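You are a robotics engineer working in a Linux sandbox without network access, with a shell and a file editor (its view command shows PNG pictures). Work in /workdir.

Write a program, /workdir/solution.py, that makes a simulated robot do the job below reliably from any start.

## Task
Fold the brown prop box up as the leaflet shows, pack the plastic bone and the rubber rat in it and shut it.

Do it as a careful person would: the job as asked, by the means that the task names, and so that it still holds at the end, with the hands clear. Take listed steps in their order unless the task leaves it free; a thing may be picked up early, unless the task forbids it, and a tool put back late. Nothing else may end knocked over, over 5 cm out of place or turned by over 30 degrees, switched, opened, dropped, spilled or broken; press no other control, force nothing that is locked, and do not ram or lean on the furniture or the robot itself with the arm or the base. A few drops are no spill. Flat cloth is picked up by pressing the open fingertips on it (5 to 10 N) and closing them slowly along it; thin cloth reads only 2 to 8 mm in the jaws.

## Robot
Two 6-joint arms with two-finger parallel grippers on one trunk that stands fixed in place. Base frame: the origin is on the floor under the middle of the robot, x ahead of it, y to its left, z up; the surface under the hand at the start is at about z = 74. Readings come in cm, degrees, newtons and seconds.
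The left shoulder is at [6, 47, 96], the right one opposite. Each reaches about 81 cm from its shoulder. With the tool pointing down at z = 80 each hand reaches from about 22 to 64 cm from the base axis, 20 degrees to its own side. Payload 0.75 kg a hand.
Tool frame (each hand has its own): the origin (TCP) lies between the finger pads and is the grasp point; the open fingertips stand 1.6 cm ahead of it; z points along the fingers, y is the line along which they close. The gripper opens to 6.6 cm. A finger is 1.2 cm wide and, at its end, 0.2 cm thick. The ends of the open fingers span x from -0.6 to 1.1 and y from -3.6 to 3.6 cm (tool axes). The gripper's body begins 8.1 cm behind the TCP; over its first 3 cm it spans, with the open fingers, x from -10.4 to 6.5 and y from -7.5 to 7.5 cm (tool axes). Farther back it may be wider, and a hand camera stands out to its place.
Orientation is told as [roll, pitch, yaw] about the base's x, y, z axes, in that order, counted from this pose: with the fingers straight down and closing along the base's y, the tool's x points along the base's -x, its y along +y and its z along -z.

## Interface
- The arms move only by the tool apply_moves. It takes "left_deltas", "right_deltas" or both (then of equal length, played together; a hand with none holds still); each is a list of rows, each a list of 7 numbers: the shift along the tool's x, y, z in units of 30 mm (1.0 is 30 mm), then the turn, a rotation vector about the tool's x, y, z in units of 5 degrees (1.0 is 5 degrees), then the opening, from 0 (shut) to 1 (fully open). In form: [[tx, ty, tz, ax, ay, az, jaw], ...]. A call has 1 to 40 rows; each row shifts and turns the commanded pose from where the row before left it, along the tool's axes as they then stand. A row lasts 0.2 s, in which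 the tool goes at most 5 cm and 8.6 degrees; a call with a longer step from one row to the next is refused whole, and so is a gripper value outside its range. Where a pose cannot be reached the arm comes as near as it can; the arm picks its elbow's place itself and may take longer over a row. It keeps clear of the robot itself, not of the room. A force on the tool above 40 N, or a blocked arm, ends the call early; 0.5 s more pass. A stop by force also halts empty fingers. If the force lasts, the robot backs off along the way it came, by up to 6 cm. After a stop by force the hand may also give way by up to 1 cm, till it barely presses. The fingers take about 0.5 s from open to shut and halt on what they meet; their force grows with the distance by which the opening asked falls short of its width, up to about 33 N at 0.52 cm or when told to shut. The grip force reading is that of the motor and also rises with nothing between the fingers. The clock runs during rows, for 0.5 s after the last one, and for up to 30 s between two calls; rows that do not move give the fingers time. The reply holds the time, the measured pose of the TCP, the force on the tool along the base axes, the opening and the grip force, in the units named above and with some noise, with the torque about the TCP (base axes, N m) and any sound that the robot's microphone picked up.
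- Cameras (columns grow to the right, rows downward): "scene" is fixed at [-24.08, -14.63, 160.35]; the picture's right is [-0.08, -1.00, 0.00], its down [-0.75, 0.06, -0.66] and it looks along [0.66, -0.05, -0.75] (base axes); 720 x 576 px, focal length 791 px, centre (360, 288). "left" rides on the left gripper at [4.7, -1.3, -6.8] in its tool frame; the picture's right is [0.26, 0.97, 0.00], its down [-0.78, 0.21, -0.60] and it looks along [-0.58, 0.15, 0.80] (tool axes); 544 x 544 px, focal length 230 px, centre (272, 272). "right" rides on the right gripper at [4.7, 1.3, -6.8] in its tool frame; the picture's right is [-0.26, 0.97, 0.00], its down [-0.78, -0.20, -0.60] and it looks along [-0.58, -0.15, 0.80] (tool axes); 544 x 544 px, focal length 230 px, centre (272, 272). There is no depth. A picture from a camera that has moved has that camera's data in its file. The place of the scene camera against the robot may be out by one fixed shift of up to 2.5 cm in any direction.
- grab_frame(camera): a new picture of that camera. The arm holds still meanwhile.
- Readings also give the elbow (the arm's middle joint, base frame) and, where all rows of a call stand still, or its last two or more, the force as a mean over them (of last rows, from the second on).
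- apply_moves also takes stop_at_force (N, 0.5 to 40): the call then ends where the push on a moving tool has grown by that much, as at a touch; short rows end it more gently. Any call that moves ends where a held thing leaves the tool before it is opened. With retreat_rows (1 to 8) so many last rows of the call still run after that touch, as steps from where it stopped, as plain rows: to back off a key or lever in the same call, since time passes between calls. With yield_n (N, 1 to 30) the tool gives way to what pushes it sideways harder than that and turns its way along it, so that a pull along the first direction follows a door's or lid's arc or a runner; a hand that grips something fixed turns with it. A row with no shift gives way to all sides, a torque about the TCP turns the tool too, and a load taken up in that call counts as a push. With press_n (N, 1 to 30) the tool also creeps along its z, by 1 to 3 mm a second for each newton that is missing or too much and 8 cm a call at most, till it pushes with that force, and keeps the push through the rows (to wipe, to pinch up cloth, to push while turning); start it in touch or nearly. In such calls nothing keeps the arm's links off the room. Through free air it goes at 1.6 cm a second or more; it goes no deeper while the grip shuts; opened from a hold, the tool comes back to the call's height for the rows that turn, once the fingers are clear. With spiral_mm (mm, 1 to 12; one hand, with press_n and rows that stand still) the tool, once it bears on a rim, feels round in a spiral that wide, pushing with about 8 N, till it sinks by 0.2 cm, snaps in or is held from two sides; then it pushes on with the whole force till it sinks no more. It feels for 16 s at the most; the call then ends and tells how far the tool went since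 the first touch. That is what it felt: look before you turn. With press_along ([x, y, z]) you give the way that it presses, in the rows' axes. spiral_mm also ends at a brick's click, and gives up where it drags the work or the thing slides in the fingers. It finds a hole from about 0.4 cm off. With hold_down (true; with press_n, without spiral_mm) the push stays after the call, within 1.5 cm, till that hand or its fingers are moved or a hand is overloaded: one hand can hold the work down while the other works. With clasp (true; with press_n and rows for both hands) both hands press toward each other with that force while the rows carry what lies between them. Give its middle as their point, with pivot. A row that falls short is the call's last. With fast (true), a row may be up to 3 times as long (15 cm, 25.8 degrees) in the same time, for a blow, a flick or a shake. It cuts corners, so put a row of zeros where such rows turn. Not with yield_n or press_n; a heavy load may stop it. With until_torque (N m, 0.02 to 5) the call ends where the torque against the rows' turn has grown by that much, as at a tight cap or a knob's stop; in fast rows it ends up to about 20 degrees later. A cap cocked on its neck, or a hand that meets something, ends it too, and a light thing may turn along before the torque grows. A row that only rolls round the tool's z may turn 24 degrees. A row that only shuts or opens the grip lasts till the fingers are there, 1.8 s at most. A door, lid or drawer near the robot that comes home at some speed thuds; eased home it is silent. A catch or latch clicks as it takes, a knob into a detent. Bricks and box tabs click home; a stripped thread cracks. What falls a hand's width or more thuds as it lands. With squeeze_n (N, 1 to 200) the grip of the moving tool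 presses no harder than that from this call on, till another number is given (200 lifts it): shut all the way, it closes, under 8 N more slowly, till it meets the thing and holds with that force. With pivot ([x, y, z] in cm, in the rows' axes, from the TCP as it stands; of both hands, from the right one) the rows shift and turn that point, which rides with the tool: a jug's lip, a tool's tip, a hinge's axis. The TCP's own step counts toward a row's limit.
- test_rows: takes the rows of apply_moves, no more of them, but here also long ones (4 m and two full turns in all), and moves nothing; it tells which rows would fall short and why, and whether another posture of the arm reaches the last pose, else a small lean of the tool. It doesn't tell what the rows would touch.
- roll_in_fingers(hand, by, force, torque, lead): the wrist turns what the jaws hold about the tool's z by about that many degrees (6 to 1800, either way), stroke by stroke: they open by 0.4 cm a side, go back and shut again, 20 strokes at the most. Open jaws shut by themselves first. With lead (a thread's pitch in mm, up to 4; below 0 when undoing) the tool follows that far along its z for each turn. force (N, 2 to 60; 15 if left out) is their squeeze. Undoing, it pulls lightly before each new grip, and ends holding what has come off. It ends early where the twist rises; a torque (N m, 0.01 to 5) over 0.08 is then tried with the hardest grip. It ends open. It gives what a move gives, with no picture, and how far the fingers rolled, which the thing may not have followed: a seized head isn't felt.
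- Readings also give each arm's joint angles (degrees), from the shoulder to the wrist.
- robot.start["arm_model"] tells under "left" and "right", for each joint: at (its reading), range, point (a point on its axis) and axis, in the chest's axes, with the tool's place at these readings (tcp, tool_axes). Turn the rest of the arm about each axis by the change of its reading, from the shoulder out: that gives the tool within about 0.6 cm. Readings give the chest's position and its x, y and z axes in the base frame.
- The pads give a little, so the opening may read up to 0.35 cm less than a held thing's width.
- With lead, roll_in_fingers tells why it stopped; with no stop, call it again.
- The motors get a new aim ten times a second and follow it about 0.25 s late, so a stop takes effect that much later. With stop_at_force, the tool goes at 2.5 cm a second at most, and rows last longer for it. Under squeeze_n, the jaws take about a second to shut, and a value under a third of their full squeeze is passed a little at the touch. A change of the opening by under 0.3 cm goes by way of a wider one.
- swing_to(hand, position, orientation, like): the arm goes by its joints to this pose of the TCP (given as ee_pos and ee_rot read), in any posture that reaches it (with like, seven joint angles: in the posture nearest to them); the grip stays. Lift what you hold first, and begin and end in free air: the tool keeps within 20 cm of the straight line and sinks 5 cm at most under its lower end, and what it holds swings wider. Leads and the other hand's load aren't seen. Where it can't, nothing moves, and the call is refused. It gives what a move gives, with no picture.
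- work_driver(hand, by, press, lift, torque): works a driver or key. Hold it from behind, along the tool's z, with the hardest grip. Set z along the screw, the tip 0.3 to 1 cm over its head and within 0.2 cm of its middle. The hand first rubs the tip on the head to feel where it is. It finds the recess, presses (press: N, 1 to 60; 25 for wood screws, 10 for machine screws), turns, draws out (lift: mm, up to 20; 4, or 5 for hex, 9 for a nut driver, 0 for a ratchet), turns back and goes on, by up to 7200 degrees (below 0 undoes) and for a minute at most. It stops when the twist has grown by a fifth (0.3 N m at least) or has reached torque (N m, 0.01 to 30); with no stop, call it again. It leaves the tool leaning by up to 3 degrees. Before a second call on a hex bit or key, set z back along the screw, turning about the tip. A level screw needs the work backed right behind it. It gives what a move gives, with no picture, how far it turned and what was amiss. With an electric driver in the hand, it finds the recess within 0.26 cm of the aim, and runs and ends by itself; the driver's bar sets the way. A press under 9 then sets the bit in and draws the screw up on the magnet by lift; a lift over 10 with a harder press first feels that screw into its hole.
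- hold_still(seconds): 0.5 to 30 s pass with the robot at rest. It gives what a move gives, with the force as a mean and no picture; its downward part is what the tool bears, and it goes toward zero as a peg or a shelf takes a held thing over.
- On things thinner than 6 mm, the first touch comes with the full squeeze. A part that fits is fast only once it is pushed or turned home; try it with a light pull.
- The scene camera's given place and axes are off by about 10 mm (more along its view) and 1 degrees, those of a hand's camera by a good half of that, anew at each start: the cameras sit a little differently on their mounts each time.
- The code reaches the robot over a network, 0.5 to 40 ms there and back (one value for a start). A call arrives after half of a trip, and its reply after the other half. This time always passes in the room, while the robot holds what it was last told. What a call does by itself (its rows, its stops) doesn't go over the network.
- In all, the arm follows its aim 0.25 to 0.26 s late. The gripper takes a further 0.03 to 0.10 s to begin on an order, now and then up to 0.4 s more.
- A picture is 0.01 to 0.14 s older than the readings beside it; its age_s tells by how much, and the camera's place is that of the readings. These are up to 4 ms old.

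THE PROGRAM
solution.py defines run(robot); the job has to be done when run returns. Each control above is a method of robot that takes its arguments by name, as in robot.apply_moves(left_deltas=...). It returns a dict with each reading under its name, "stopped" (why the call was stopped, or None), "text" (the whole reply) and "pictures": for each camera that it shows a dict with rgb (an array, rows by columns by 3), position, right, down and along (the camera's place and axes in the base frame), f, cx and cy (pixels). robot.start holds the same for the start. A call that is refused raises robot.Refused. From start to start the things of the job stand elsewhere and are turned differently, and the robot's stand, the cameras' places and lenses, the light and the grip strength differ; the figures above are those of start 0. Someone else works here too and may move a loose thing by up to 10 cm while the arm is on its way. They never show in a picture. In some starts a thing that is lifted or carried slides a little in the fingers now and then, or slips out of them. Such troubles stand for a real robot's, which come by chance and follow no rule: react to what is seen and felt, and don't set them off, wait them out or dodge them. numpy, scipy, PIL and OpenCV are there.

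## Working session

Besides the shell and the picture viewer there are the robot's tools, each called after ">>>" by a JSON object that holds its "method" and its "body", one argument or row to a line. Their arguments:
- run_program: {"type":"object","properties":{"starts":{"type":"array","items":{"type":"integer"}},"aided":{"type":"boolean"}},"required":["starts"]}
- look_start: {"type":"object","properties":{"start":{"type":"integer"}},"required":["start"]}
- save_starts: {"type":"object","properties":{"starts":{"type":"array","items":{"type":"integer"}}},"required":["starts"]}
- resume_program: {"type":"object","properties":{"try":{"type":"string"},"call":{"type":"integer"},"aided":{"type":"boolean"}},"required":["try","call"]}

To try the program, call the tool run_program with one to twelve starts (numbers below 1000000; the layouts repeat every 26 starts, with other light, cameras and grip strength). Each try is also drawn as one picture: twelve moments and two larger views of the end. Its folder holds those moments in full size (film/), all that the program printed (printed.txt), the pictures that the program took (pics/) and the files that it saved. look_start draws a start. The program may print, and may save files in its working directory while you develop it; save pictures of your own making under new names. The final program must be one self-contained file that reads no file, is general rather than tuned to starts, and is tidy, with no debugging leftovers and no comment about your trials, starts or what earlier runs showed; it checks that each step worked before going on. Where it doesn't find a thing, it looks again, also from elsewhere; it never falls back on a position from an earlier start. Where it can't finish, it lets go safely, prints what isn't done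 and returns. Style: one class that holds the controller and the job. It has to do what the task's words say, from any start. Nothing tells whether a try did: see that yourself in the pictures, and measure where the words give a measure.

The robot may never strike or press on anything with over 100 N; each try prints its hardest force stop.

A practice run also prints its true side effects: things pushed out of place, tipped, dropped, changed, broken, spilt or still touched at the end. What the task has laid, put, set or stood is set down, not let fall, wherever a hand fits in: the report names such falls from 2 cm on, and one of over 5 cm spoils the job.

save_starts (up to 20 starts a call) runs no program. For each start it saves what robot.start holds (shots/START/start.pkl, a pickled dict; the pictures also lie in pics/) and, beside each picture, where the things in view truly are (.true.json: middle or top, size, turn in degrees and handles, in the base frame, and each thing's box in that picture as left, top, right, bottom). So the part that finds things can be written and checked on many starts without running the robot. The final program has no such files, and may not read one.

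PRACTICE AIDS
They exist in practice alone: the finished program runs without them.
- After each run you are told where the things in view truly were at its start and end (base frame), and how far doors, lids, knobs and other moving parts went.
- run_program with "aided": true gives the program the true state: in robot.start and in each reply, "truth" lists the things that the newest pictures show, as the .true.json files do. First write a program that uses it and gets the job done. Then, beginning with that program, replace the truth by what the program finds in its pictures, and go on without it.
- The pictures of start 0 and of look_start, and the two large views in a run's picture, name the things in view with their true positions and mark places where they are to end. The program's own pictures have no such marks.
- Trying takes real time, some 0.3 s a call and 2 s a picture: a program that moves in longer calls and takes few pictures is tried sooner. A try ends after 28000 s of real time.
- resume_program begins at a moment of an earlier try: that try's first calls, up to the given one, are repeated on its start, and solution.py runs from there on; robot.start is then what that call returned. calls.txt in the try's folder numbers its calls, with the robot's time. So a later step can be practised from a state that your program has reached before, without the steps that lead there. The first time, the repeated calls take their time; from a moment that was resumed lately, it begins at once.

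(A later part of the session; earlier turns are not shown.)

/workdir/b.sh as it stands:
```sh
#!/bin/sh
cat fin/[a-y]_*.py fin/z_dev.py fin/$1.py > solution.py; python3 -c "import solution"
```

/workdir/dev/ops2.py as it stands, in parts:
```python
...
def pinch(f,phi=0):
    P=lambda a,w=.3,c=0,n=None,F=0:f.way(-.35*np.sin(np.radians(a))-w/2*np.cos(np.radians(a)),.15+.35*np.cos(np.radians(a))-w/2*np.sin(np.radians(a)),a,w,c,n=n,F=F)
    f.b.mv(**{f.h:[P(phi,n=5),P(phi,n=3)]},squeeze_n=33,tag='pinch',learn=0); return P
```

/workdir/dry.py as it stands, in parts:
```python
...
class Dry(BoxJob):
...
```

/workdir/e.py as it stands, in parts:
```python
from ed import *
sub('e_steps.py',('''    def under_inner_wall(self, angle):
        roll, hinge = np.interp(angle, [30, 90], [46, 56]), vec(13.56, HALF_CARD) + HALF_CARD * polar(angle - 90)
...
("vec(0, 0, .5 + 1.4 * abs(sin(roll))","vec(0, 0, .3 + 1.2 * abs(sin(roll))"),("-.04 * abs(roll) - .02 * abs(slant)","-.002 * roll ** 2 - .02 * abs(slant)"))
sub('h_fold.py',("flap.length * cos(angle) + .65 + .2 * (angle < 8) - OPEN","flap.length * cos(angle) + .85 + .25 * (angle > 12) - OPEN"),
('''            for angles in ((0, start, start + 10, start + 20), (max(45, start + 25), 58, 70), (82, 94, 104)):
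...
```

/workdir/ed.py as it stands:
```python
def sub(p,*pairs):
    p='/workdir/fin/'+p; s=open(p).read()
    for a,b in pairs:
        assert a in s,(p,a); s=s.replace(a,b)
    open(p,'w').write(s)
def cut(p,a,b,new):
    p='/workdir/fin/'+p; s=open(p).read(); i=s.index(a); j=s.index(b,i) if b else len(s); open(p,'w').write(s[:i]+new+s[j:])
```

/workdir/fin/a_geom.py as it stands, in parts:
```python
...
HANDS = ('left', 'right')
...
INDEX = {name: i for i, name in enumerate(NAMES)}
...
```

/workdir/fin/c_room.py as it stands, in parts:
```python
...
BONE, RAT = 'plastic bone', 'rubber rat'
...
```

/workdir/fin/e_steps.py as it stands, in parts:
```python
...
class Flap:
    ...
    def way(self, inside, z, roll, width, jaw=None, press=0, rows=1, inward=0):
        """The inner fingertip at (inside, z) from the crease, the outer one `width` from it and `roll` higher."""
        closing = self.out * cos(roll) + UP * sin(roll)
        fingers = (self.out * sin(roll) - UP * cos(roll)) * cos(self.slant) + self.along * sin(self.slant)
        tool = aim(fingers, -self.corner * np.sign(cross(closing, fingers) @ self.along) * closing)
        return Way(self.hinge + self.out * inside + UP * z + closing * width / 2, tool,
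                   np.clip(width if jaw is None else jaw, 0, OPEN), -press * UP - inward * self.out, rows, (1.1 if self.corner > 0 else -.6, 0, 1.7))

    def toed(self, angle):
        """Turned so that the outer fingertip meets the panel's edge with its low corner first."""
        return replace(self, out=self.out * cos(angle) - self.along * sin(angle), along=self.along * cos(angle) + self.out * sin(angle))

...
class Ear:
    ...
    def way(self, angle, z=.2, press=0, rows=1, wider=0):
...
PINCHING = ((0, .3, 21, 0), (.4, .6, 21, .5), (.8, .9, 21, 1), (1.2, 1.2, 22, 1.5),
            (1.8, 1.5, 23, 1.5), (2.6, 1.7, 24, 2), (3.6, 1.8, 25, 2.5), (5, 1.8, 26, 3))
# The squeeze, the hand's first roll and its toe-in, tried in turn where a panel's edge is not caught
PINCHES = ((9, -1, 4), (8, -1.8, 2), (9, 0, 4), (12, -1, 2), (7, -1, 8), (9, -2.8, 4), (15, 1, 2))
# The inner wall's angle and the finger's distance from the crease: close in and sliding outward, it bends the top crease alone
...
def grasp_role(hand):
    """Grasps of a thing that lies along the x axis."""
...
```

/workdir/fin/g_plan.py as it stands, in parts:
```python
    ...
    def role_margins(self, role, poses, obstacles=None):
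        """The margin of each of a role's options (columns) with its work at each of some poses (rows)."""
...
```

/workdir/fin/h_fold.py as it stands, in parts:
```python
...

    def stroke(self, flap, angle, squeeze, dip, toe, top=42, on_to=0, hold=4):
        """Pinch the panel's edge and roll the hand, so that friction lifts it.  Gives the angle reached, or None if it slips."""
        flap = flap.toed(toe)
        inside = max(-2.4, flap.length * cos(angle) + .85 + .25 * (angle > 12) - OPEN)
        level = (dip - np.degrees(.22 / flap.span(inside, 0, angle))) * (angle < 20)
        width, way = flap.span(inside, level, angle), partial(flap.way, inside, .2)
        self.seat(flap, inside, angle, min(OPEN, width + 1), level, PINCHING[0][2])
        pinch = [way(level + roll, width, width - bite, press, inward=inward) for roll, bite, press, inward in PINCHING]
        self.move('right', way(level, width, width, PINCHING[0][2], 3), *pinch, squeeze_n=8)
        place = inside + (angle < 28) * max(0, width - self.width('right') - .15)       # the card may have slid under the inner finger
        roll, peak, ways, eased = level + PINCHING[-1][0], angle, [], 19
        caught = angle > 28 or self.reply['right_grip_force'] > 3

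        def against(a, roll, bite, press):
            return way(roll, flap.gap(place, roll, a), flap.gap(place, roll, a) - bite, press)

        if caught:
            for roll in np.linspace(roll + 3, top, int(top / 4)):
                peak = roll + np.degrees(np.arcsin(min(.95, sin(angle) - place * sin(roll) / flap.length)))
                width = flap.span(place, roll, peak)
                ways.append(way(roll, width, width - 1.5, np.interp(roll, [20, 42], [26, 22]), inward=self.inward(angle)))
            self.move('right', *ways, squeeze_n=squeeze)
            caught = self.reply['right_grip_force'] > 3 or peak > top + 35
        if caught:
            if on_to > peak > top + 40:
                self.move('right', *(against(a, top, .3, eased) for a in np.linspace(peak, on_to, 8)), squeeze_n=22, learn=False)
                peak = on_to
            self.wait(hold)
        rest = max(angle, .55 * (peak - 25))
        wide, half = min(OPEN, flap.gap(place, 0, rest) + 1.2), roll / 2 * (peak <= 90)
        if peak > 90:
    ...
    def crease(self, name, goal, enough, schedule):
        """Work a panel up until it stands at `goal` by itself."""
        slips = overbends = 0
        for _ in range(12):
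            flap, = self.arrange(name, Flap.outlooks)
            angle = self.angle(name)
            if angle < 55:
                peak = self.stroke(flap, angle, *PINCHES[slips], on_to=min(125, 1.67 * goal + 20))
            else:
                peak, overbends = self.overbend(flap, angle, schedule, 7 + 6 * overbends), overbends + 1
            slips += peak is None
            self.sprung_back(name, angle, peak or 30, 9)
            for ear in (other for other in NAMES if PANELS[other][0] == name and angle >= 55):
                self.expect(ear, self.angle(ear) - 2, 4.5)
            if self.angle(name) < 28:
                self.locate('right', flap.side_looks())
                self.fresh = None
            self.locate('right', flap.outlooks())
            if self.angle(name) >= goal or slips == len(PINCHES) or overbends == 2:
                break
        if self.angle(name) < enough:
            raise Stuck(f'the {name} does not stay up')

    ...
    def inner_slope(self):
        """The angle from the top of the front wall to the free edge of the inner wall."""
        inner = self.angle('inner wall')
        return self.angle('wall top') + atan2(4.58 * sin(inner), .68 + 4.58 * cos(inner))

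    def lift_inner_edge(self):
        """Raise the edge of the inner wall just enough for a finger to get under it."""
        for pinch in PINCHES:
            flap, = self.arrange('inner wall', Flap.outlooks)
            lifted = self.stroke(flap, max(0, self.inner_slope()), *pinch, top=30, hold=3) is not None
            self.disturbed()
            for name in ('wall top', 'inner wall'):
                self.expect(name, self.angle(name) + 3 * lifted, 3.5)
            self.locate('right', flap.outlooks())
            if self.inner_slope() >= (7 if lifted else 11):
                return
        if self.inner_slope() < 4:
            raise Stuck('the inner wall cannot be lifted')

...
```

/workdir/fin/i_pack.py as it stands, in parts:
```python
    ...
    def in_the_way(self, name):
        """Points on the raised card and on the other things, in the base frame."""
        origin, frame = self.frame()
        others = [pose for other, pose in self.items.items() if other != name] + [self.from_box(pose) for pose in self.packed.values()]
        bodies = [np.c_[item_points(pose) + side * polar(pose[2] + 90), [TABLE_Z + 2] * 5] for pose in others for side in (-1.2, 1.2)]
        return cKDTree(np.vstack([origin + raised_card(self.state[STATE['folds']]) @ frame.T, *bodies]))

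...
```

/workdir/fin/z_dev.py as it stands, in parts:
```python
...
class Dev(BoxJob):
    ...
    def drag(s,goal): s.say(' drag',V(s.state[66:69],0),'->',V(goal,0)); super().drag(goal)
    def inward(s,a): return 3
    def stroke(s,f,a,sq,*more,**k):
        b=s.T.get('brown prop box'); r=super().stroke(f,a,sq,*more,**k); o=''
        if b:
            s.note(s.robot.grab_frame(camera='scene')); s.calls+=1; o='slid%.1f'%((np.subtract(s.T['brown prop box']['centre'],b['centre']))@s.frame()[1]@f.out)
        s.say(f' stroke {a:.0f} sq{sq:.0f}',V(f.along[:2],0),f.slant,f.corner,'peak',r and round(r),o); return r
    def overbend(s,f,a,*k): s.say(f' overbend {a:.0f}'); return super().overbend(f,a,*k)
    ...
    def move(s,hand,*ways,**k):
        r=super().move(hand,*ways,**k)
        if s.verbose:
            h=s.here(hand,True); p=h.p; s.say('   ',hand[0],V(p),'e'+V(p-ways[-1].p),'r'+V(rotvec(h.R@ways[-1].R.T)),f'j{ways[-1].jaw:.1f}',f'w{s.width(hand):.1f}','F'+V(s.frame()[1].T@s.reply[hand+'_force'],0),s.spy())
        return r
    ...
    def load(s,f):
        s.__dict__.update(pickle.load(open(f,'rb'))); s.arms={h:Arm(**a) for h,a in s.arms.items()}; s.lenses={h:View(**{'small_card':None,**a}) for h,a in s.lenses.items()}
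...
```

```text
truly, at the start (base frame, cm): brown prop box middle [49.2, -22.3, 74.1], turned 155.0 degrees; plastic bone middle [37.7, 6.2, 75.2], turned 26.0 degrees; brown prop box inside top [49.1, -22.4, 74.3], turned 155.0 degrees; rubber rat middle [52.8, 6.9, 75.3], turned -127.0 degrees; brown prop box right back ear middle [34.9, -27.8, 74.1], turned to 0.0 degrees (shut 90.0, open 0.0); brown prop box back wall middle [44.5, -32.4, 74.1], turned to -0.0 degrees (shut 90.0, open 0.0); brown prop box right side middle [39.6, -17.8, 74.1], turned to 0.0 degrees (shut 90.0, open 0.0); brown prop box right lid wing middle [31.1, -38.2, 74.1], turned to 0.0 degrees (shut 90.0, open 0.0); brown prop box lid middle [40.0, -42.0, 74.1], turned to 0.0 degrees (shut 90.0, open 0.0); brown prop box left back ear middle [54.1, -36.8, 74.1], turned to 0.0 degrees (shut 90.0, open 0.0); brown prop box left side middle [58.8, -26.8, 74.1], turned to 0.0 degrees (shut 90.0, open 0.0); brown prop box left lid wing middle [48.5, -46.3, 74.1], turned to 0.0 degrees (shut 90.0, open 0.0); brown prop box right front ear middle [44.4, -7.6, 74.1], turned to -0.0 degrees (shut 90.0, open 0.0); brown prop box front wall middle [53.9, -12.2, 74.1], turned to -0.0 degrees (shut 90.0, open 0.0); brown prop box wall top middle [55.1, -9.7, 74.1], turned to -0.0 degrees (shut 90.0, open 0.0); brown prop box lid flap middle [35.7, -51.1, 74.1], turned to 0.0 degrees (shut 90.0, open 0.0)
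truly, at the end (base frame, cm): brown prop box middle [39.2, -11.2, 74.2], turned -168.0 degrees; plastic bone middle [61.5, -20.2, 75.2], turned -1.0 degrees; brown prop box inside top [39.2, -11.3, 74.3], turned -168.0 degrees; rubber rat middle [52.8, 6.9, 75.3], turned -126.0 degrees; brown prop box left lid wing middle [51.0, -31.2, 76.0], turned to 99.3 degrees (shut 90.0, open 0.0); brown prop box lid middle [43.7, -32.4, 74.1], turned to 0.0 degrees (shut 90.0, open 0.0); brown prop box left back ear middle [50.4, -20.1, 76.4], turned to 0.1 degrees (shut 90.0, open 0.0); brown prop box lid flap middle [45.7, -42.3, 74.2], turned to 0.4 degrees (shut 90.0, open 0.0); brown prop box back wall middle [41.5, -22.0, 74.2], turned to -0.0 degrees (shut 90.0, open 0.0); brown prop box right lid wing middle [34.3, -34.7, 74.2], turned to 0.5 degrees (shut 90.0, open 0.0); brown prop box left side middle [48.1, -9.3, 76.4], turned to 66.9 degrees (shut 90.0, open 0.0); brown prop box right back ear middle [31.1, -24.2, 74.2], turned to 0.3 degrees (shut 90.0, open 0.0); brown prop box right side middle [28.8, -13.3, 74.2], turned to 0.5 degrees (shut 90.0, open 0.0); leaflet middle [84.6, -16.3, 87.3], turned -73.0 degrees; brown prop box left front ear middle [45.8, 1.7, 76.4], turned to 0.0 degrees (shut 90.0, open 0.0); brown prop box inner wall middle [36.1, 3.4, 77.0], turned to 11.4 degrees (shut 90.0, open 0.0)
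truly, parts that move: brown prop box right back ear turns from 90 (shut) to 0 (open) degrees: 0 at the start, 0 to 0.3 on the way, 0.3 at the end; brown prop box back wall turns from 90 (shut) to 0 (open) degrees: -0 at the start, -0.2 to 0.2 on the way, -0 at the end; brown prop box right side turns from 90 (shut) to 0 (open) degrees: 0 at the start, 0 to 0.5 on the way, 0.5 at the end; brown prop box right lid wing turns from 90 (shut) to 0 (open) degrees: 0 at the start, 0 to 0.5 on the way, 0.5 at the end; brown prop box lid turns from 90 (shut) to 0 (open) degrees: 0 at the start, -0.1 to 0.1 on the way, 0 at the end; brown prop box left back ear turns from 90 (shut) to 0 (open) degrees: 0 at the start, 0 to 0.2 on the way, 0.1 at the end; brown prop box left side turns from 90 (shut) to 0 (open) degrees: 0 at the start, 0 to 123.3 on the way, 66.9 at the end; brown prop box left lid wing turns from 90 (shut) to 0 (open) degrees: 0 at the start, 0 to 167.3 on the way, 99.3 at the end

start 66: the program ran to its end; ended at 568 s after 273 calls; force stops 3, the hardest at 50 N; side effects: none; picture: runs/078_start66/film.png
truly, at the start (base frame, cm): brown prop box middle [35.6, -13.0, 74.1], turned 145.0 degrees; plastic bone middle [27.5, 12.4, 75.2], turned -134.0 degrees; brown prop box inside top [35.5, -13.2, 74.3], turned 145.0 degrees; rubber rat middle [53.4, 9.4, 75.3], turned 68.0 degrees; brown prop box left side middle [44.3, -19.1, 74.1], turned to 0.0 degrees (shut 90.0, open 0.0); brown prop box back wall middle [29.2, -22.1, 74.1], turned to -0.0 degrees (shut 90.0, open 0.0); brown prop box left back ear middle [37.9, -28.2, 74.1], turned to 0.0 degrees (shut 90.0, open 0.0); brown prop box front wall middle [42.0, -3.9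, 74.1], turned to -0.0 degrees (shut 90.0, open 0.0); brown prop box left front ear middle [50.7, -9.9, 74.1], turned to -0.0 degrees (shut 90.0, open 0.0); brown prop box right side middle [26.9, -6.9, 74.1], turned to 0.0 degrees (shut 90.0, open 0.0); brown prop box wall top middle [43.6, -1.6, 74.1], turned to -0.0 degrees (shut 90.0, open 0.0); brown prop box right back ear middle [20.5, -16.0, 74.1], turned to 0.0 degrees (shut 90.0, open 0.0); brown prop box inner wall middle [45.1, 0.6, 74.1], turned to 0.0 degrees (shut 90.0, open 0.0); brown prop box right front ear middle [33.3, 2.3, 74.1], turned to -0.0 degrees (shut 90.0, open 0.0); brown prop box lid middle [23.1, -30.8, 74.1], turned to 0.0 degrees (shut 90.0, open 0.0); brown prop box left lid wing middle [30.8, -36.6, 74.1], turned to 0.0 degrees (shut 90.0, open 0.0)
truly, at the end (base frame, cm): brown prop box middle [36.5, -11.5, 74.2], turned -165.0 degrees; plastic bone middle [27.5, 12.4, 75.2], turned -134.0 degrees; brown prop box inside top [36.5, -11.7, 74.3], turned -165.0 degrees; rubber rat middle [53.4, 9.4, 75.3], turned 68.0 degrees; brown prop box left lid wing middle [49.3, -30.9, 76.0], turned to 99.0 degrees (shut 90.0, open 0.0); brown prop box left back ear middle [48.0, -19.9, 76.4], turned to 0.3 degrees (shut 90.0, open 0.0); brown prop box lid middle [42.0, -32.5, 74.1], turned to 0.0 degrees (shut 90.0, open 0.0); brown prop box lid flap middle [44.6, -42.3, 74.2], turned to 0.4 degrees (shut 90.0, open 0.0); brown prop box back wall middle [39.3, -22.3, 74.2], turned to -0.0 degrees (shut 90.0, open 0.0); brown prop box right lid wing middle [32.8, -35.3, 74.2], turned to 0.6 degrees (shut 90.0, open 0.0); brown prop box left side middle [45.2, -9.2, 76.5], turned to 68.9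 degrees (shut 90.0, open 0.0); brown prop box right back ear middle [29.1, -24.9, 74.2], turned to 0.2 degrees (shut 90.0, open 0.0); brown prop box right side middle [26.2, -14.2, 74.2], turned to 0.4 degrees (shut 90.0, open 0.0); leaflet middle [74.4, -5.1, 87.3], turned -73.0 degrees; brown prop box left front ear middle [42.3, 1.7, 76.4], turned to 0.2 degrees (shut 90.0, open 0.0); brown prop box inner wall middle [32.7, 2.7, 77.0], turned to 11.4 degrees (shut 90.0, open 0.0)
truly, parts that move: brown prop box left side turns from 90 (shut) to 0 (open) degrees: 0 at the start, 0 to 120.6 on the way, 68.9 at the end; brown prop box back wall turns from 90 (shut) to 0 (open) degrees: -0 at the start, -0.9 to 0.2 on the way, -0 at the end; brown prop box left back ear turns from 90 (shut) to 0 (open) degrees: 0 at the start, 0 to 0.3 on the way, 0.3 at the end; brown prop box front wall turns from 90 (shut) to 0 (open) degrees: -0 at the start, -0.4 to 0.4 on the way, 0.1 at the end; brown prop box left front ear turns from 90 (shut) to 0 (open) degrees: -0 at the start, -0 to 0.3 on the way, 0.2 at the end; brown prop box right side turns from 90 (shut) to 0 (open) degrees: 0 at the start, 0 to 0.5 on the way, 0.4 at the end; brown prop box wall top turns from 90 (shut) to 0 (open) degrees: -0 at the start, -0 to 106.3 on the way, 59.9 at the end; brown prop box right back ear turns from 90 (shut) to 0 (open) degrees: 0 at the start, 0 to 0.3 on the way, 0.2 at the end

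start 4: the program ran to its end; ended at 681 s after 326 calls; force stops 6, the hardest at 40 N; side effects: none; picture: runs/078_start4/film.png
truly, at the start (base frame, cm): brown prop box middle [50.7, -17.1, 74.1], turned -172.0 degrees; plastic bone middle [38.7, 10.1, 75.2], turned -147.0 degrees; brown prop box inside top [50.7, -17.2, 74.3], turned -172.0 degrees; rubber rat middle [54.7, 8.7, 75.3], turned 175.0 degrees; brown prop box right side middle [40.2, -18.6, 74.1], turned to 0.0 degrees (shut 90.0, open 0.0); brown prop box right back ear middle [41.8, -29.6, 74.1], turned to 0.0 degrees (shut 90.0, open 0.0); brown prop box right front ear middle [38.6, -7.5, 74.1], turned to -0.0 degrees (shut 90.0, open 0.0); brown prop box back wall middle [52.3, -28.1, 74.1], turned to -0.0 degrees (shut 90.0, open 0.0); brown prop box front wall middle [49.1, -6.0, 74.1], turned to -0.0 degrees (shut 90.0, open 0.0); brown prop box wall top middle [48.7, -3.3, 74.1], turned to -0.0 degrees (shut 90.0, open 0.0); brown prop box right lid wing middle [44.4, -40.3, 74.1], turned to 0.0 degrees (shut 90.0, open 0.0); brown prop box inner wall middle [48.3, -0.6, 74.1], turned to 0.0 degrees (shut 90.0, open 0.0); brown prop box left side middle [61.2, -15.5, 74.1], turned to 0.0 degrees (shut 90.0, open 0.0); brown prop box lid middle [53.8, -38.6, 74.1], turned to 0.0 degrees (shut 90.0, open 0.0); brown prop box left back ear middle [62.8, -26.5, 74.1], turned to 0.0 degrees (shut 90.0, open 0.0); brown prop box left front ear middle [59.6, -4.4, 74.1], turned to -0.0 degrees (shut 90.0, open 0.0)
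truly, at the end (base frame, cm): brown prop box middle [38.4, -9.3, 74.2], turned -173.0 degrees; plastic bone middle [43.7, 16.6, 75.2], turned -178.0 degrees; brown prop box inside top [38.4, -9.5, 74.3], turned -173.0 degrees; rubber rat middle [54.7, 8.7, 75.3], turned 175.0 degrees; brown prop box left lid wing middle [48.8, -30.2, 76.0], turned to 93.5 degrees (shut 90.0, open 0.0); brown prop box left back ear middle [49.1, -19.1, 76.3], turned to 0.2 degrees (shut 90.0, open 0.0); brown prop box lid middle [41.2, -30.8, 74.1], turned to 0.0 degrees (shut 90.0, open 0.0); brown prop box lid flap middle [42.5, -40.9, 74.2], turned to 0.5 degrees (shut 90.0, open 0.0); brown prop box back wall middle [39.8, -20.3, 74.2], turned to -0.0 degrees (shut 90.0, open 0.0); brown prop box right lid wing middle [31.7, -32.4, 74.2], turned to 0.7 degrees (shut 90.0, open 0.0); brown prop box left side middle [47.7, -8.1, 76.3], turned to 61.0 degrees (shut 90.0, open 0.0); brown prop box right back ear middle [29.3, -21.6, 74.2], turned to 0.2 degrees (shut 90.0, open 0.0); leaflet middle [79.3, -14.1, 87.3], turned -92.0 degrees; brown prop box right side middle [27.9, -10.7, 74.2], turned to 0.4 degrees (shut 90.0, open 0.0); brown prop box left front ear middle [46.2, 3.1, 76.3], turned to 0.1 degrees (shut 90.0, open 0.0); brown prop box inner wall middle [36.5, 5.4, 77.0], turned to 9.1 degrees (shut 90.0, open 0.0)
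truly, parts that move: brown prop box right side turns from 90 (shut) to 0 (open) degrees: 0 at the start, 0 to 0.5 on the way, 0.4 at the end; brown prop box right back ear turns from 90 (shut) to 0 (open) degrees: 0 at the start, 0 to 0.4 on the way, 0.2 at the end; brown prop box right front ear turns from 90 (shut) to 0 (open) degrees: -0 at the start, -0.1 to 0.3 on the way, 0.2 at the end; brown prop box back wall turns from 90 (shut) to 0 (open) degrees: -0 at the start, -0.2 to 0.2 on the way, -0 at the end; brown prop box front wall turns from 90 (shut) to 0 (open) degrees: -0 at the start, -0.7 to 0.9 on the way, 0 at the end; brown prop box wall top turns from 90 (shut) to 0 (open) degrees: -0 at the start, -0.1 to 105.5 on the way, 58.3 at the end; brown prop box right lid wing turns from 90 (shut) to 0 (open) degrees: 0 at the start, 0 to 0.7 on the way, 0.7 at the end; brown prop box inner wall turns from 90 (shut) to 0 (open) degrees: 0 at the start, -0.1 to 21.7 on the way, 9.1 at the end

start 13: the program ran to its end; ended at 489 s after 233 calls; force stops 0; side effects: none; picture: runs/078_start13/film.png
truly, at the start (base frame, cm): brown prop box middle [39.9, -13.9, 74.1], turned -157.0 degrees; plastic bone middle [30.4, 12.8, 75.2], turned -125.0 degrees; brown prop box inside top [39.9, -14.0, 74.3], turned -157.0 degrees; rubber rat middle [55.3, 12.1, 75.3], turned 160.0 degrees; brown prop box inner wall middle [33.4, 1.5, 74.1], turned to 0.0 degrees (shut 90.0, open 0.0); brown prop box right side middle [30.1, -18.0, 74.1], turned to 0.0 degrees (shut 90.0, open 0.0); brown prop box wall top middle [34.5, -1.0, 74.1], turned to -0.0 degrees (shut 90.0, open 0.0); brown prop box right front ear middle [25.7, -7.6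, 74.1], turned to -0.0 degrees (shut 90.0, open 0.0); brown prop box front wall middle [35.6, -3.6, 74.1], turned to -0.0 degrees (shut 90.0, open 0.0); brown prop box left front ear middle [45.3, 0.6, 74.1], turned to -0.0 degrees (shut 90.0, open 0.0); brown prop box right back ear middle [34.4, -28.2, 74.1], turned to 0.0 degrees (shut 90.0, open 0.0); brown prop box back wall middle [44.2, -24.2, 74.1], turned to -0.0 degrees (shut 90.0, open 0.0); brown prop box left side middle [49.7, -9.8, 74.1], turned to 0.0 degrees (shut 90.0, open 0.0); brown prop box left back ear middle [53.9, -20.0, 74.1], turned to 0.0 degrees (shut 90.0, open 0.0); brown prop box right lid wing middle [39.5, -37.9, 74.1], turned to 0.0 degrees (shut 90.0, open 0.0); brown prop box lid middle [48.2, -33.9, 74.1], turned to 0.0 degrees (shut 90.0, open 0.0)
truly, at the end (base frame, cm): brown prop box middle [32.7, -23.0, 74.2], turned 175.0 degrees; plastic bone middle [30.4, 12.8, 75.2], turned -125.0 degrees; brown prop box inside top [32.6, -23.1, 74.3], turned 175.0 degrees; rubber rat middle [55.3, 12.1, 75.3], turned 160.0 degrees; brown prop box left lid wing middle [38.3, -45.5, 76.0], turned to 99.0 degrees (shut 90.0, open 0.0); brown prop box left back ear middle [40.9, -34.7, 76.4], turned to -0.9 degrees (shut 90.0, open 0.0); brown prop box lid middle [30.9, -44.6, 74.1], turned to 0.1 degrees (shut 90.0, open 0.0); brown prop box lid flap middle [30.1, -54.7, 74.2], turned to 0.4 degrees (shut 90.0, open 0.0); brown prop box back wall middle [31.8, -34.1, 74.2], turned to -0.1 degrees (shut 90.0, open 0.0); brown prop box right lid wing middle [21.3, -44.2, 74.2], turned to 0.7 degrees (shut 90.0, open 0.0); brown prop box left side middle [41.8, -23.7, 76.4], turned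 to 66.8 degrees (shut 90.0, open 0.0); brown prop box right back ear middle [21.2, -33.2, 74.2], turned to 0.2 degrees (shut 90.0, open 0.0); brown prop box right side middle [22.1, -22.1, 74.2], turned to 0.4 degrees (shut 90.0, open 0.0); brown prop box left front ear middle [42.7, -12.5, 76.4], turned to -0.9 degrees (shut 90.0, open 0.0); spider head middle [57.9, -78.5, 77.9], turned -90.0 degrees; brown prop box front wall middle [33.5, -11.9, 74.1], turned to 0.0 degrees (shut 90.0, open 0.0)
truly, parts that move: brown prop box inner wall turns from 90 (shut) to 0 (open) degrees: 0 at the start, 0 to 35.2 on the way, 15.7 at the end; brown prop box right side turns from 90 (shut) to 0 (open) degrees: 0 at the start, 0 to 0.4 on the way, 0.4 at the end; brown prop box wall top turns from 90 (shut) to 0 (open) degrees: -0 at the start, -0 to 96.9 on the way, 54.5 at the end; brown prop box right front ear turns from 90 (shut) to 0 (open) degrees: -0 at the start, -0 to 0.3 on the way, 0.2 at the end; brown prop box front wall turns from 90 (shut) to 0 (open) degrees: -0 at the start, -0.3 to 0.6 on the way, 0 at the end; brown prop box left front ear turns from 90 (shut) to 0 (open) degrees: -0 at the start, -1 to -0 on the way, -0.9 at the end; brown prop box right back ear turns from 90 (shut) to 0 (open) degrees: 0 at the start, 0 to 0.2 on the way, 0.2 at the end; brown prop box back wall turns from 90 (shut) to 0 (open) degrees: -0 at the start, -0.3 to 0.2 on the way, -0.1 at the end
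```

```bash
cd /workdir; for s in 36 40 48 62 66 4 23 29 51 31 9 13; do echo -n "$s: "; python3 - $s <<'E'
import re,sys
L=open(f'runs/078_start{sys.argv[1]}/log.txt').read().split('\n'); o=''
for i,l in enumerate(L):
    if '== ' in l: o+=' || '
    if ' drag ' in l: o+=' D'
    if 'STUCK' in l: o+=' STUCK'
    if 'overbend' in l: o+=' O'
    m=re.search(r'stroke (-?\d+) sq(\d+) (\S+) (\d+) (\S+) peak (\S+) slid(\S+)',l)
    if m:
        nx=[x for x in L[i+1:i+4] if 'look' in x][:1]; t=re.findall(r'(?:ls|llw|iw)=(\S+)',nx[0]) if nx else ''
        o+=f" [{m[1]}{'x' if m[6]=='None' else ''} {m[7]} {' '.join(re.sub('~.*/','/',x) for x in t)}]"
    m=re.search(r'wt=(5\d)~\d/(\d+) iw=\S+/(\d+)',l)
    if m: o+=f' WT{m[2]}/{m[3]}@'+re.search(r'\(\S+?\)',l)[0]
print(o)
E
done; for s in 29 48; do tail -22 runs/078_start$s/log.txt | cut -c1-130; done
```

```text
36:  ||  D [-0x -0.7 16/18] [17 -0.9 34/34] [34 -0.4 71/71] ||  D [0 -0.3 ] D D D D ||  WT63/8@(42,-26,14) [0x -0.2 16/8 8/0] WT63/8@(42,-26,15) WT63/8@(42,-26,15) [5x -0.5 15/8 12/11] WT63/8@(42,-26,15) WT63/8@(42,-26,15) [12 -0.3 15/8 38/37] WT63/8@(42,-26,14) [38 -0.7 15/8 73/72] WT63/8@(41,-26,14) WT63/8@(41,-26,14) O WT63/8@(40,-26,14)
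40:  ||  D D [-0 -0.5 22/24] [22 -0.3 40/41] [40 -0.4 68/68] ||  D [0 -1.2 ] [6 -1.3 ] ||  [0x -0.5 15/11 4/0] [3x -0.7 15/11 5/4] [5 -0.8 15/11 23/34] [24x -0.1 69/68 15/11 24/56] WT62/11@(32,-26,-2) WT62/11@(32,-26,-2) WT62/11@(32,-26,-2) WT62/11@(32,-26,-2) WT62/11@(32,-26,-2) [27x -0.1 17/11 27/56] WT62/11@(32,-26,-2) WT62/11@(32,-26,-2) WT62/11@(32,-26,-2) WT62/11@(32,-26,-2) [33 -0.3 67/68 17/11 60/74] WT62/11@(31,-26,-1) O WT62/11@(31,-26,-1) WT62/10@(31,-26,-4) WT62/10@(31,-26,-4)
48:  ||  [-0x -0.4 1/0] [1x -1.1 11/11] D [11 -0.8 29/30] D [29 -0.9 69/67] ||  D [0 -1.0 ] [3 -1.2 ] WT56/11@(34,-26,-2) ||  WT56/11@(34,-26,-1) [-0x -0.7 16/11 4/0] WT56/11@(34,-26,-1) WT56/11@(34,-26,-1) [3x -1.0 16/11 4/0] WT56/11@(33,-25,-1) WT56/11@(33,-25,-1) [3x -0.4 16/11 4/0] WT56/11@(33,-25,-1) WT56/11@(33,-25,-1) [4x -0.7 16/11 5/0] WT56/11@(32,-24,-1) WT56/11@(32,-24,-1) [4x -0.8 16/11 4/0] WT56/11@(31,-24,0) WT56/11@(31,-24,0) [4x -1.2 16/11 4/1] WT56/11@(30,-23,-2) WT56/11@(30,-23,-2) D WT56/11@(30,-23,-2) WT56/11@(38,-12,17) WT56/11@(39,-12,17) [2x -1.0 16/10 3/1] WT56/10@(37,-12,17) WT56/10@(38,-12,17) STUCK
62:  ||  D [-0 -0.9 20/23] [21 -0.5 39/40] [39 -0.5 69/69] ||  D [0 -0.7 ] [5 -0.8 ] D WT57/12@(40,-12,15) ||  [0x -0.5 16/12 9/8] D [9 -0.8 15/11 30/34] [36 -0.4 16/11 70/70] WT56/11@(40,-11,12) O WT56/11@(40,-11,12)
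66:  ||  D D [-0x -0.5 1/0] [1 -1.1 20/22] [20 -0.9 35/36] D [35 -0.4 69/69] ||  D [0 -1.0 ] [6 -1.2 ] ||  [0x -0.4 16/12 1/0] [1x -0.7 16/12 3/1] [2x -0.5 16/12 5/1] [3 -1.7 16/12 21/20] [20 -0.7 16/12 45/43] D WT60/12@(30,-26,1) WT60/12@(38,-12,15) WT60/12@(38,-12,15) [43 -0.7 17/12 70/75] WT60/12@(38,-12,15) O WT60/11@(37,-12,15)
4:  ||  D [-0x 0.3 6/9] [7 -0.6 23/23] [23 -1.1 38/37] [38 1.7 13/12] [13 -0.2 22/19] [19 -1.2 27/28] [27 -1.5 34/35] [34 -1.7 63/63] ||  [0 -0.9 ] [4 -1.0 ] D WT60/10@(39,-10,16) ||  D WT60/10@(39,-10,16) WT59/9@(41,-10,13) WT59/9@(41,-9,13) [0x -0.4 16/9 7/7] WT59/9@(41,-9,14) WT59/9@(41,-9,14) D WT59/9@(41,-9,13) WT58/9@(41,-10,11) WT58/9@(41,-10,11) [5 -0.6 16/9 24/30] WT58/9@(41,-10,10) WT58/9@(41,-10,11) [27 -1.1 60/61 16/9 82/70] WT58/9@(39,-10,11) WT58/9@(39,-10,11) O WT58/9@(39,-10,7)
23:  ||  D [-0x -0.7 1/0] [0x -1.1 7/8] [8 -0.7 26/30] [28x -0.1 52/53] [53 -0.7 69/68] ||  D [0 -0.9 ] [4 -0.6 ] D ||  D D WT57/11@(41,-10,10) [0x -0.2 16/11 0/0] WT57/11@(39,-9,11) WT57/11@(40,-9,11) [5x -0.8 16/11 3/0] WT57/11@(40,-9,10) WT57/11@(39,-9,10) WT57/11@(40,-9,10) [1x -0.1 15/11 4/0] WT57/11@(40,-9,9) WT57/11@(39,-9,9) [2x -0.6 15/11 12/11] WT57/11@(39,-9,9) WT57/11@(39,-9,9) [11 -0.5 15/11 35/36] WT57/11@(38,-9,9) WT57/11@(38,-9,9) [38 -0.4 15/11 74/72] WT57/11@(38,-9,8) O
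29:  ||  D [-0x -0.3 3/0] [2x -0.8 4/0] [2x -0.6 0/0] D [-0x -1.0 11/12] [11 -1.1 34/33] [33 -1.0 67/68] ||  [1 -0.9 ] [5 -1.2 5/12] D D WT50/17@(39,-8,20) ||  D [0x -0.2 16/17 3/0] D D D STUCK
51:  ||  D [-0x -1.3 14/18] [15 -0.6 33/34] [33 -0.8 68/68] ||  [0 -0.8 ] [5 -0.8 ] WT56/14@(39,-21,1) ||  [0x -0.4 16/14 8/3] WT56/14@(39,-21,2) WT56/14@(39,-21,2) [6 -0.8 16/14 30/32] WT56/14@(38,-21,2) [32 -0.6 16/14 62/71] WT56/14@(37,-21,2) WT56/14@(37,-21,2) O WT56/14@(37,-21,1) O WT56/14@(37,-21,0)
31:  ||  [-0x -0.9 11/13] [12 -0.9 30/30] [30 -0.9 67/67] ||  D [0 -1.0 ] [7 -1.1 ] ||  [0x -0.6 16/8 3/0] [2x -0.9 16/8 4/1] [2x -0.5 16/8 4/2] [3 -2.1 16/8 20/24] D [22 -1.0 14/8 42/42] [42 -1.1 14/8 70/68] WT55/8@(36,-11,3) O WT55/8@(35,-11,2)
9:  ||  D D [-0x -0.6 1/0] [0x -1.0 10/10] [10 -0.9 29/29] [28 -0.8 54/54] [54 -0.9 67/67] ||  [0 -0.6 ] [7 -0.8 6/14] D D ||  [0x -0.4 3/0] [3x -0.6 15/16 3/0] [1x -0.3 66/66 15/16 5/0] [4x -0.6 15/16 13/13] WT55/16@(35,-7,17) [13 -0.8 15/16 29/32] WT54/16@(34,-8,16) WT54/16@(34,-8,16) [32 -0.9 14/16 71/70] WT54/16@(33,-8,16) O O
13:  ||  D [-0x -0.5 9/8] [9 -1.3 27/28] [27 -0.9 47/46] [47 -0.7 68/68] ||  [0 -0.6 ] [7 -1.0 6/11] D D WT54/16@(36,-24,0) ||  [0x -0.4 16/16 4/1] [3 -1.0 16/16 21/28] WT54/16@(35,-24,0) WT54/16@(35,-24,0) [28 -0.4 16/16 69/70] WT54/16@(34,-24,0) O WT54/16@(33,-23,-3) O WT54/16@(33,-23,-4)
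#239   look l ok 100:0.91 (39,-8,20)e(-0.8,-0.1,-1.1) wt=50~4/50 iw=16~4/17
#239 == 2 t=461
#239  drag (39,-8,20) -> (38,-10,6)
#242   look r ok 96:0.88 (40,-8,20)e(-0.7,0.0,-1.0) 
#249   look r ok 124:0.88 (39,-9,16)e(-0.5,0.0,-1.0) 
#251   look r ok 81:0.86 (39,-9,16)e(-0.4,0.0,-0.8) 
#255   ! right OUT: row 8 (row 8: the arm can't take that pose from this posture; short by 0.4 cm and 2.0 degrees) (7.1,-23.1,1.0)
#256   ! right OUT: row 3 (row 3: the arm can't take that pose from this posture; short by 0.5 cm and 2.0 degrees) (7.0,-23.2,1.1)
#258  stroke 0 sq9 (0,1) 12 -1 peak None slid-0.2
#260   look r ok 125:0.95 (39,-9,17)e(-0.3,0.3,-0.2) iw=16~4/17 llw=3~2/0
#262   look r ok 89:0.92 (39,-9,17)e(-0.3,0.2,-0.2) iw=16~4/17
#262  drag (39,-9,17) -> (38,-10,6)
#264   look r ok 152:0.93 (39,-9,17)e(-0.4,0.1,-0.1) iw=16~4/17
#271   look r ok 129:0.95 (40,-10,14)e(-0.5,-0.4,-0.1) iw=15~4/17
#271  drag (40,-10,14) -> (38,-10,6)
#273   look r ok 130:0.95 (40,-9,14)e(-0.5,-0.3,-0.1) iw=14~4/17
#280   look r ok 141:0.94 (40,-10,14)e(-0.4,-0.4,-0.1) iw=14~4/17
#280  drag (40,-10,14) -> (38,-10,6)
#282   look r ok 146:0.97 (40,-10,14)e(-0.4,-0.3,-0.1) iw=14~4/17
#289   look r ok 138:0.95 (39,-10,13)e(-0.5,-0.2,-0.9) iw=14~4/17
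#291   look r ok 92:0.88 (39,-10,13)e(-0.4,-0.1,-0.8) iw=14~4/17
#291 STUCK the right hand cannot reach its work
#203   look r ok 95:0.95 (33,-25,-1)e(0.9,-0.6,-1.1) wt=51~4/56 iw=16~4/11 llw=4~2/0
#205   look r ok 92:0.96 (33,-25,-1)e(0.8,-0.6,-1.1) wt=51~4/56 iw=16~4/11
#211  stroke 3 sq9 (0,1) 18 -1 peak None slid-0.4
#213   look r ok 100:0.98 (33,-25,-1)e(0.8,-0.5,-0.9) wt=51~4/56 iw=16~4/11 llw=4~2/0
#215   look r ok 82:0.93 (33,-25,-1)e(0.8,-0.5,-0.9) wt=51~4/56 iw=16~4/11
#221  stroke 4 sq12 (0,1) 18 -1 peak None slid-0.7
#223   look r ok 97:0.98 (32,-24,-1)e(0.9,-0.6,-0.8) wt=51~4/56 iw=16~5/11 llw=5~2/0
#225   look r ok 85:0.92 (32,-24,-1)e(0.8,-0.6,-0.8) wt=51~4/56 iw=16~5/11
#231  stroke 4 sq7 (0,1) 18 -1 peak None slid-0.8
#233   look r ok 102:0.95 (31,-24,0)e(0.7,-0.6,-0.4) wt=51~4/56 iw=16~5/11 llw=4~2/0
#235   look r ok 87:0.93 (31,-24,0)e(0.7,-0.6,-0.4) wt=51~4/56 iw=16~5/11
#241  stroke 4 sq9 (0,1) 18 -1 peak None slid-1.2
#243   look r ok 75:1.00 (30,-23,-2)e(0.8,-0.6,-0.7) wt=51~5/56 iw=16~5/11 llw=4~2/1
#245   look r ok 91:0.94 (30,-23,-2)e(0.8,-0.6,-0.7) wt=51~5/56 iw=16~5/11
#245  drag (30,-23,-2) -> (38,-10,6)
#247   look r ok 81:0.88 (30,-23,-2)e(0.7,-0.6,-0.7) wt=51~4/56 iw=16~5/11
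#254   look r ok 155:0.96 (38,-12,17)e(0.7,-0.7,-1.1) wt=52~4/56 iw=16~5/11
#256   look r ok 91:0.88 (39,-12,17)e(0.8,-0.7,-1.1) wt=52~4/56 iw=16~4/11
#262  stroke 2 sq15 (0,1) 12 -1 peak None slid-1.0
#264   look r ok 118:0.93 (37,-12,17)e(0.8,-0.5,-0.8) wt=52~4/56 iw=16~5/10 llw=3~3/1
#266   look r ok 96:0.91 (38,-12,17)e(0.8,-0.5,-0.9) wt=52~4/56 iw=16~5/10
#266 STUCK the left lid wing does not stay up
```

```bash
cd /workdir; python3 - <<'E'
from ed import *
sub('h_fold.py',
("def stroke(self, flap, angle, squeeze, dip, toe, top=42, on_to=0, hold=4):","def stroke(self, flap, angle, pinch, top=42, on_to=0, hold=4):"),
("        flap = flap.toed(toe)\n","        *squeezes, dip, toe, straighter = pinch if angle < 14 else (9, 9, *pinch[2:])\n        flap = replace(flap, slant=flap.slant - straighter).toed(toe)\n"),
("inward=self.inward(angle)))","inward=3))"),
("""        pinch = [way(level + roll, width, width - bite, press, inward=inward) for roll, bite, press, inward in PINCHING]
        self.move('right', way(level, width, width, PINCHING[0][2], 3), *pinch, squeeze_n=8)""",
"""        biting = [way(level + roll, width, width - bite, press, inward=inward) for roll, bite, press, inward in PINCHING]
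        self.move('right', way(level, width, width, PINCHING[0][2], 3), *biting, squeeze_n=8)"""),
("""            self.move('right', *ways, squeeze_n=squeeze)
""","""            split = 2 * (squeezes[0] != squeezes[1])
            for part, squeeze in zip((ways[:split], ways[split:]), squeezes):
                if part:
                    self.move('right', *part, squeeze_n=squeeze)
"""),
("peak = self.stroke(flap, angle, *PINCHES[slips], on_to","peak = self.stroke(flap, angle, self.pinch(name, slips), on_to"),
("for pinch in PINCHES:","for pinch in ((9, 9, -1, 4, 0), *PINCHES):"),
("max(0, self.inner_slope()), *pinch, top=30","max(0, self.inner_slope()), pinch, top=30"),
)
sub('e_steps.py',
("# The squeeze, the hand's first roll and its toe-in, tried in turn where a panel's edge is not caught\nPINCHES = ((9, -1, 4), (8, -1.8, 2), (9, 0, 4), (12, -1, 2), (7, -1, 8), (9, -2.8, 4), (15, 1, 2))",
"""# Tried in turn where a flat panel's edge is not caught: first and later squeeze, the hand's first roll, its toe-in, and less slant
PINCHES = ((9, 14, -1, 2, 0), (12, 12, -1, 2, 0), (10, 13, -1.5, 1, 7), (15, 15, -1, 2, 8), (9, 14, -2.4, 4, 0), (12, 12, 0, 2, 5), (9, 13, -2, 0, 8))"""))
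sub('z_dev.py',
("    def inward(s,a): return 3\n","    def pinch(s,name,slips): return PINCHES[(slips+INDEX[name]+int(os.getcwd().split('start')[-1]))%3 if slips<3 else slips]\n"),
("f' stroke {a:.0f} sq{sq:.0f}'","f' stroke {a:.0f} sq{PINCHES.index(sq) if sq in PINCHES else 9}'"))
E
./b.sh x2; grep -n "== 14" -A32 runs/074_start51/log.txt | cut -c1-170 | head -48; cat > t31.py <<'E'
from dry import *
d=pickle.load(open('runs/074_start51/state607.pkl','rb'))
s=Dry(d['state'][66:69]); s.state=d['state']; s.table,s.room,s.items=d['table'],d['room'],d['items']; s.packed={}
print(s.state[66:69],s.items)
np.set_printoptions(precision=1,suppress=True,linewidth=200)
for hand in HANDS:
  role=grasp_role(hand)
  for tw in (0,-20,20):
    for half in (0,180):
      p=s.items[RAT]+[0,0,tw+half]
      m=s.role_margins(role,p[None],s.in_the_way(RAT))[0].reshape(5,11)
      if hand=='left' and tw==0: print(m)
      print(hand,tw,half,m.max().round(1),np.unravel_index(m.argmax(),m.shape))
E
python3 t31.py
```

```text
209:#607 == 14 packing the rubber rat t=1510 real=2119
210-#607  carry rubber rat -0.5 left (46,-7,87) (0.5,-0.1,-0.9)
211-#607  carry rubber rat -0.9 left (34,14,450) (0.5,-0.1,-0.9)
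212-#610   sight rubber rat True (63.0,10.4,114.0) (-0.7,0.1,3.0)
213-#610  carry rubber rat -1.5 left (34,12,270) (0.4,-0.2,-0.9)
214-#612     l (20.8,14.3,4.8) e(0.1,-0.1,0.4) r(-0.4,-0.4,0.0) j6.6 w6.6 F(29,-26,-5) 
215-#613     l (22.5,13.1,6.1) e(0.9,-0.8,5.0) r(-3.1,-2.8,-0.1) j6.6 w6.6 F(-27,23,2) 
216-#614     l (20.0,13.7,4.4) e(0.1,0.0,0.0) r(-0.2,0.1,0.3) j6.6 w6.6 F(28,-27,-5) 
217-#615     l (21.5,12.6,4.6) e(0.7,-0.8,3.5) r(-2.2,-2.0,-0.1) j6.6 w6.6 F(-26,24,2) 
218-#616     l (21.5,14.8,4.6) e(0.0,-0.1,0.2) r(-0.3,0.0,0.3) j6.6 w6.6 F(27,-26,-8) 
219-#617     l (23.5,13.5,7.6) e(1.1,-1.0,6.5) r(-3.6,-3.6,0.1) j6.6 w6.6 F(-25,22,1) 
220-#618     l (23.7,13.5,7.2) e(1.3,-1.1,6.4) r(-3.8,-4.0,0.3) j0.0 w1.1 F(-5,3,1) 
221-#619     l (21.8,13.8,9.5) e(0.3,-0.2,1.3) r(-0.8,-0.9,0.0) j0.0 w0.0 F(21,-20,-1) 
222-#620     l (21.8,13.8,11.3) e(0.2,-0.2,1.3) r(-1.0,-0.6,0.2) j2.9 w3.0 F(-16,16,3) 
223-#622   sight rubber rat True (63.0,10.4,114.0) (-0.7,0.1,3.0)
224-#622  carry rubber rat -1.5 left (46,-7,287) (0.4,-0.2,-0.9)
225-#622  carry rubber rat -1.5 left (46,-7,287) (0.4,-0.2,-0.9)
226-#624   sight rubber rat True (63.0,10.7,114.0) (-0.7,0.4,3.0)
227-#624  carry rubber rat -1.2 left (46,-7,87) (0.4,0.0,-0.9)
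228-#627     l (20.5,14.3,4.9) e(0.0,0.0,0.1) r(-0.2,-0.1,-0.1) j6.6 w6.6 F(28,-27,-6) 
229-#628     l (22.3,13.6,5.2) e(0.7,-0.7,3.7) r(-2.0,-1.9,-0.1) j6.6 w6.6 F(-24,24,3) 
230-#629     l (19.6,14.1,5.0) e(0.0,0.0,0.2) r(-0.3,-0.4,-0.1) j6.6 w6.6 F(26,-26,-6) 
231-#630     l (20.9,13.7,2.5) e(0.2,-0.2,1.0) r(-0.6,-0.3,-0.2) j6.6 w6.6 F(-24,24,3) 
232-#631     l (21.3,14.5,4.9) e(-0.1,-0.1,0.2) r(-0.3,0.4,-0.2) j6.6 w6.6 F(-3,3,-6) 
233-#632     l (23.7,13.2,8.8) e(1.2,-1.3,7.3) r(-4.3,-4.3,0.1) j6.6 w6.6 F(-22,22,2) 
234-#633     l (24.2,13.0,10.7) e(1.7,-1.5,9.8) r(-5.7,-5.9,0.3) j0.0 w0.0 F(-7,7,-4) 
235-#634     l (24.0,13.1,10.2) e(0.0,0.0,-0.1) r(0.0,0.1,0.1) j1.8 w1.8 F(-19,19,0) 
236-#636   sight rubber rat True (63.1,10.5,114.0) (-0.6,0.2,3.0)
237-#636  carry rubber rat -1.5 left (46,-7,287) (0.4,-0.2,-0.9)
238-#636  carry rubber rat -1.5 left (34,14,450) (0.4,-0.2,-0.9)
239-#638   sight rubber rat True (63.1,10.5,114.0) (-0.6,0.2,3.0)
240-#638  carry rubber rat -1.5 left (34,14,450) (0.4,-0.2,-0.9)
241-#640   ! stopped in row 5 (left): F at 40 N  (20.7,14.5,4.2)
--
293:#694 == 14 packing the rubber rat t=1689 real=2278
294-#694  carry rubber rat -1.5 left (47,-7,287) (0.4,-0.2,-0.9)
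295-#694  carry rubber rat -1.5 left (34,14,450) (0.4,-0.2,-0.9)
296-#697   sight rubber rat True (63.0,10.8,114.0) (-0.7,0.5,3.0)
297-#697  carry rubber rat -0.5 left (34,14,450) (0.5,0.0,-0.9)
298-#699     l (20.5,14.1,5.2) e(0.2,-0.2,0.4) r(-0.2,-0.5,0.1) j6.6 w6.6 F(24,-26,-6) 
299-#700     l (21.8,14.1,2.4) e(0.2,-0.2,0.8) r(-0.5,-0.3,0.2) j6.6 w6.6 F(-23,25,4) 
300-#701     l (22.4,13.7,3.4) e(0.8,-0.6,2.4) r(-1.8,-1.8,0.4) j0.0 w0.7 F(21,-22,-7) 
301-#702     l (22.1,13.9,10.4) e(0.1,0.0,0.4) r(-0.4,-0.1,0.4) j2.5 w2.5 F(12,-12,-6) 
302-#704   sight rubber rat True (62.8,10.5,114.0) (-0.9,0.2,3.0)
303-#704  carry rubber rat -1.1 left (46,-7,87) (0.4,0.0,-0.9)
304-#704  carry rubber rat -1.1 left (46,-7,87) (0.4,0.0,-0.9)
305-#706   sight rubber rat True (63.1,10.5,114.0) (-0.6,0.2,3.0)
306-#706  carry rubber rat -1.5 left (47,-7,287) (0.4,-0.2,-0.9)
[43.14 -5.92  6.52] {'rubber rat': array([ 63.6,   9.8, 108. ]), 'plastic bone': array([ 45.7,  13.7, 150. ])}
[[-20.  -16.9 -13.7 -10.6  -7.3  -4.1  -1.9  -3.5  -5.5  -5.8  -7.9]
 [-21.3 -18.5 -15.7 -12.8  -9.7  -6.7  -3.7  -4.5  -6.5  -7.5  -9.3]
 [-22.8 -20.3 -17.8 -15.2 -12.4  -9.5  -6.6  -5.7  -7.7  -9.5  -9.5]
 [-24.3 -22.2 -20.1 -17.7 -15.1 -12.3  -9.5  -7.5  -9.3 -10.9 -11.5]
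 [-26.  -24.2 -22.3 -20.2 -17.8 -15.1 -12.4  -9.6 -10.5 -12.3 -12.5]]
left 0 0 -1.9 (np.int64(0), np.int64(6))
[[-12.5 -12.3 -10.5  -9.9 -12.8 -15.5 -18.1 -20.5 -22.6 -24.5 -26.2]
 [-11.5 -10.9  -9.3  -7.5  -9.9 -12.7 -15.4 -18.  -20.4 -22.5 -24.6]
 [ -9.5  -9.5  -7.7  -5.7  -7.   -9.8 -12.7 -15.5 -18.2 -20.6 -23.1]
 [ -8.5  -7.5  -6.5  -3.5  -4.1  -7.1 -10.2 -13.2 -16.1 -18.9 -21.6]
 [ -7.7  -5.5  -5.5  -2.5  -3.1  -4.5  -7.8 -11.  -14.1 -17.3 -20.4]]
left 0 180 -2.5 (np.int64(4), np.int64(3))
left -20 0 -2.8 (np.int64(0), np.int64(6))
left -20 180 -2.5 (np.int64(4), np.int64(4))
left 20 0 -0.5 (np.int64(0), np.int64(7))
left 20 180 -0.9 (np.int64(4), np.int64(3))
right 0 0 -10.0 (np.int64(0), np.int64(1))
right 0 180 -10.0 (np.int64(4), np.int64(9))
right -20 0 -6.4 (np.int64(0), np.int64(0))
right -20 180 -6.4 (np.int64(4), np.int64(10))
right 20 0 -12.8 (np.int64(0), np.int64(4))
right 20 180 -12.8 (np.int64(4), np.int64(6))
```

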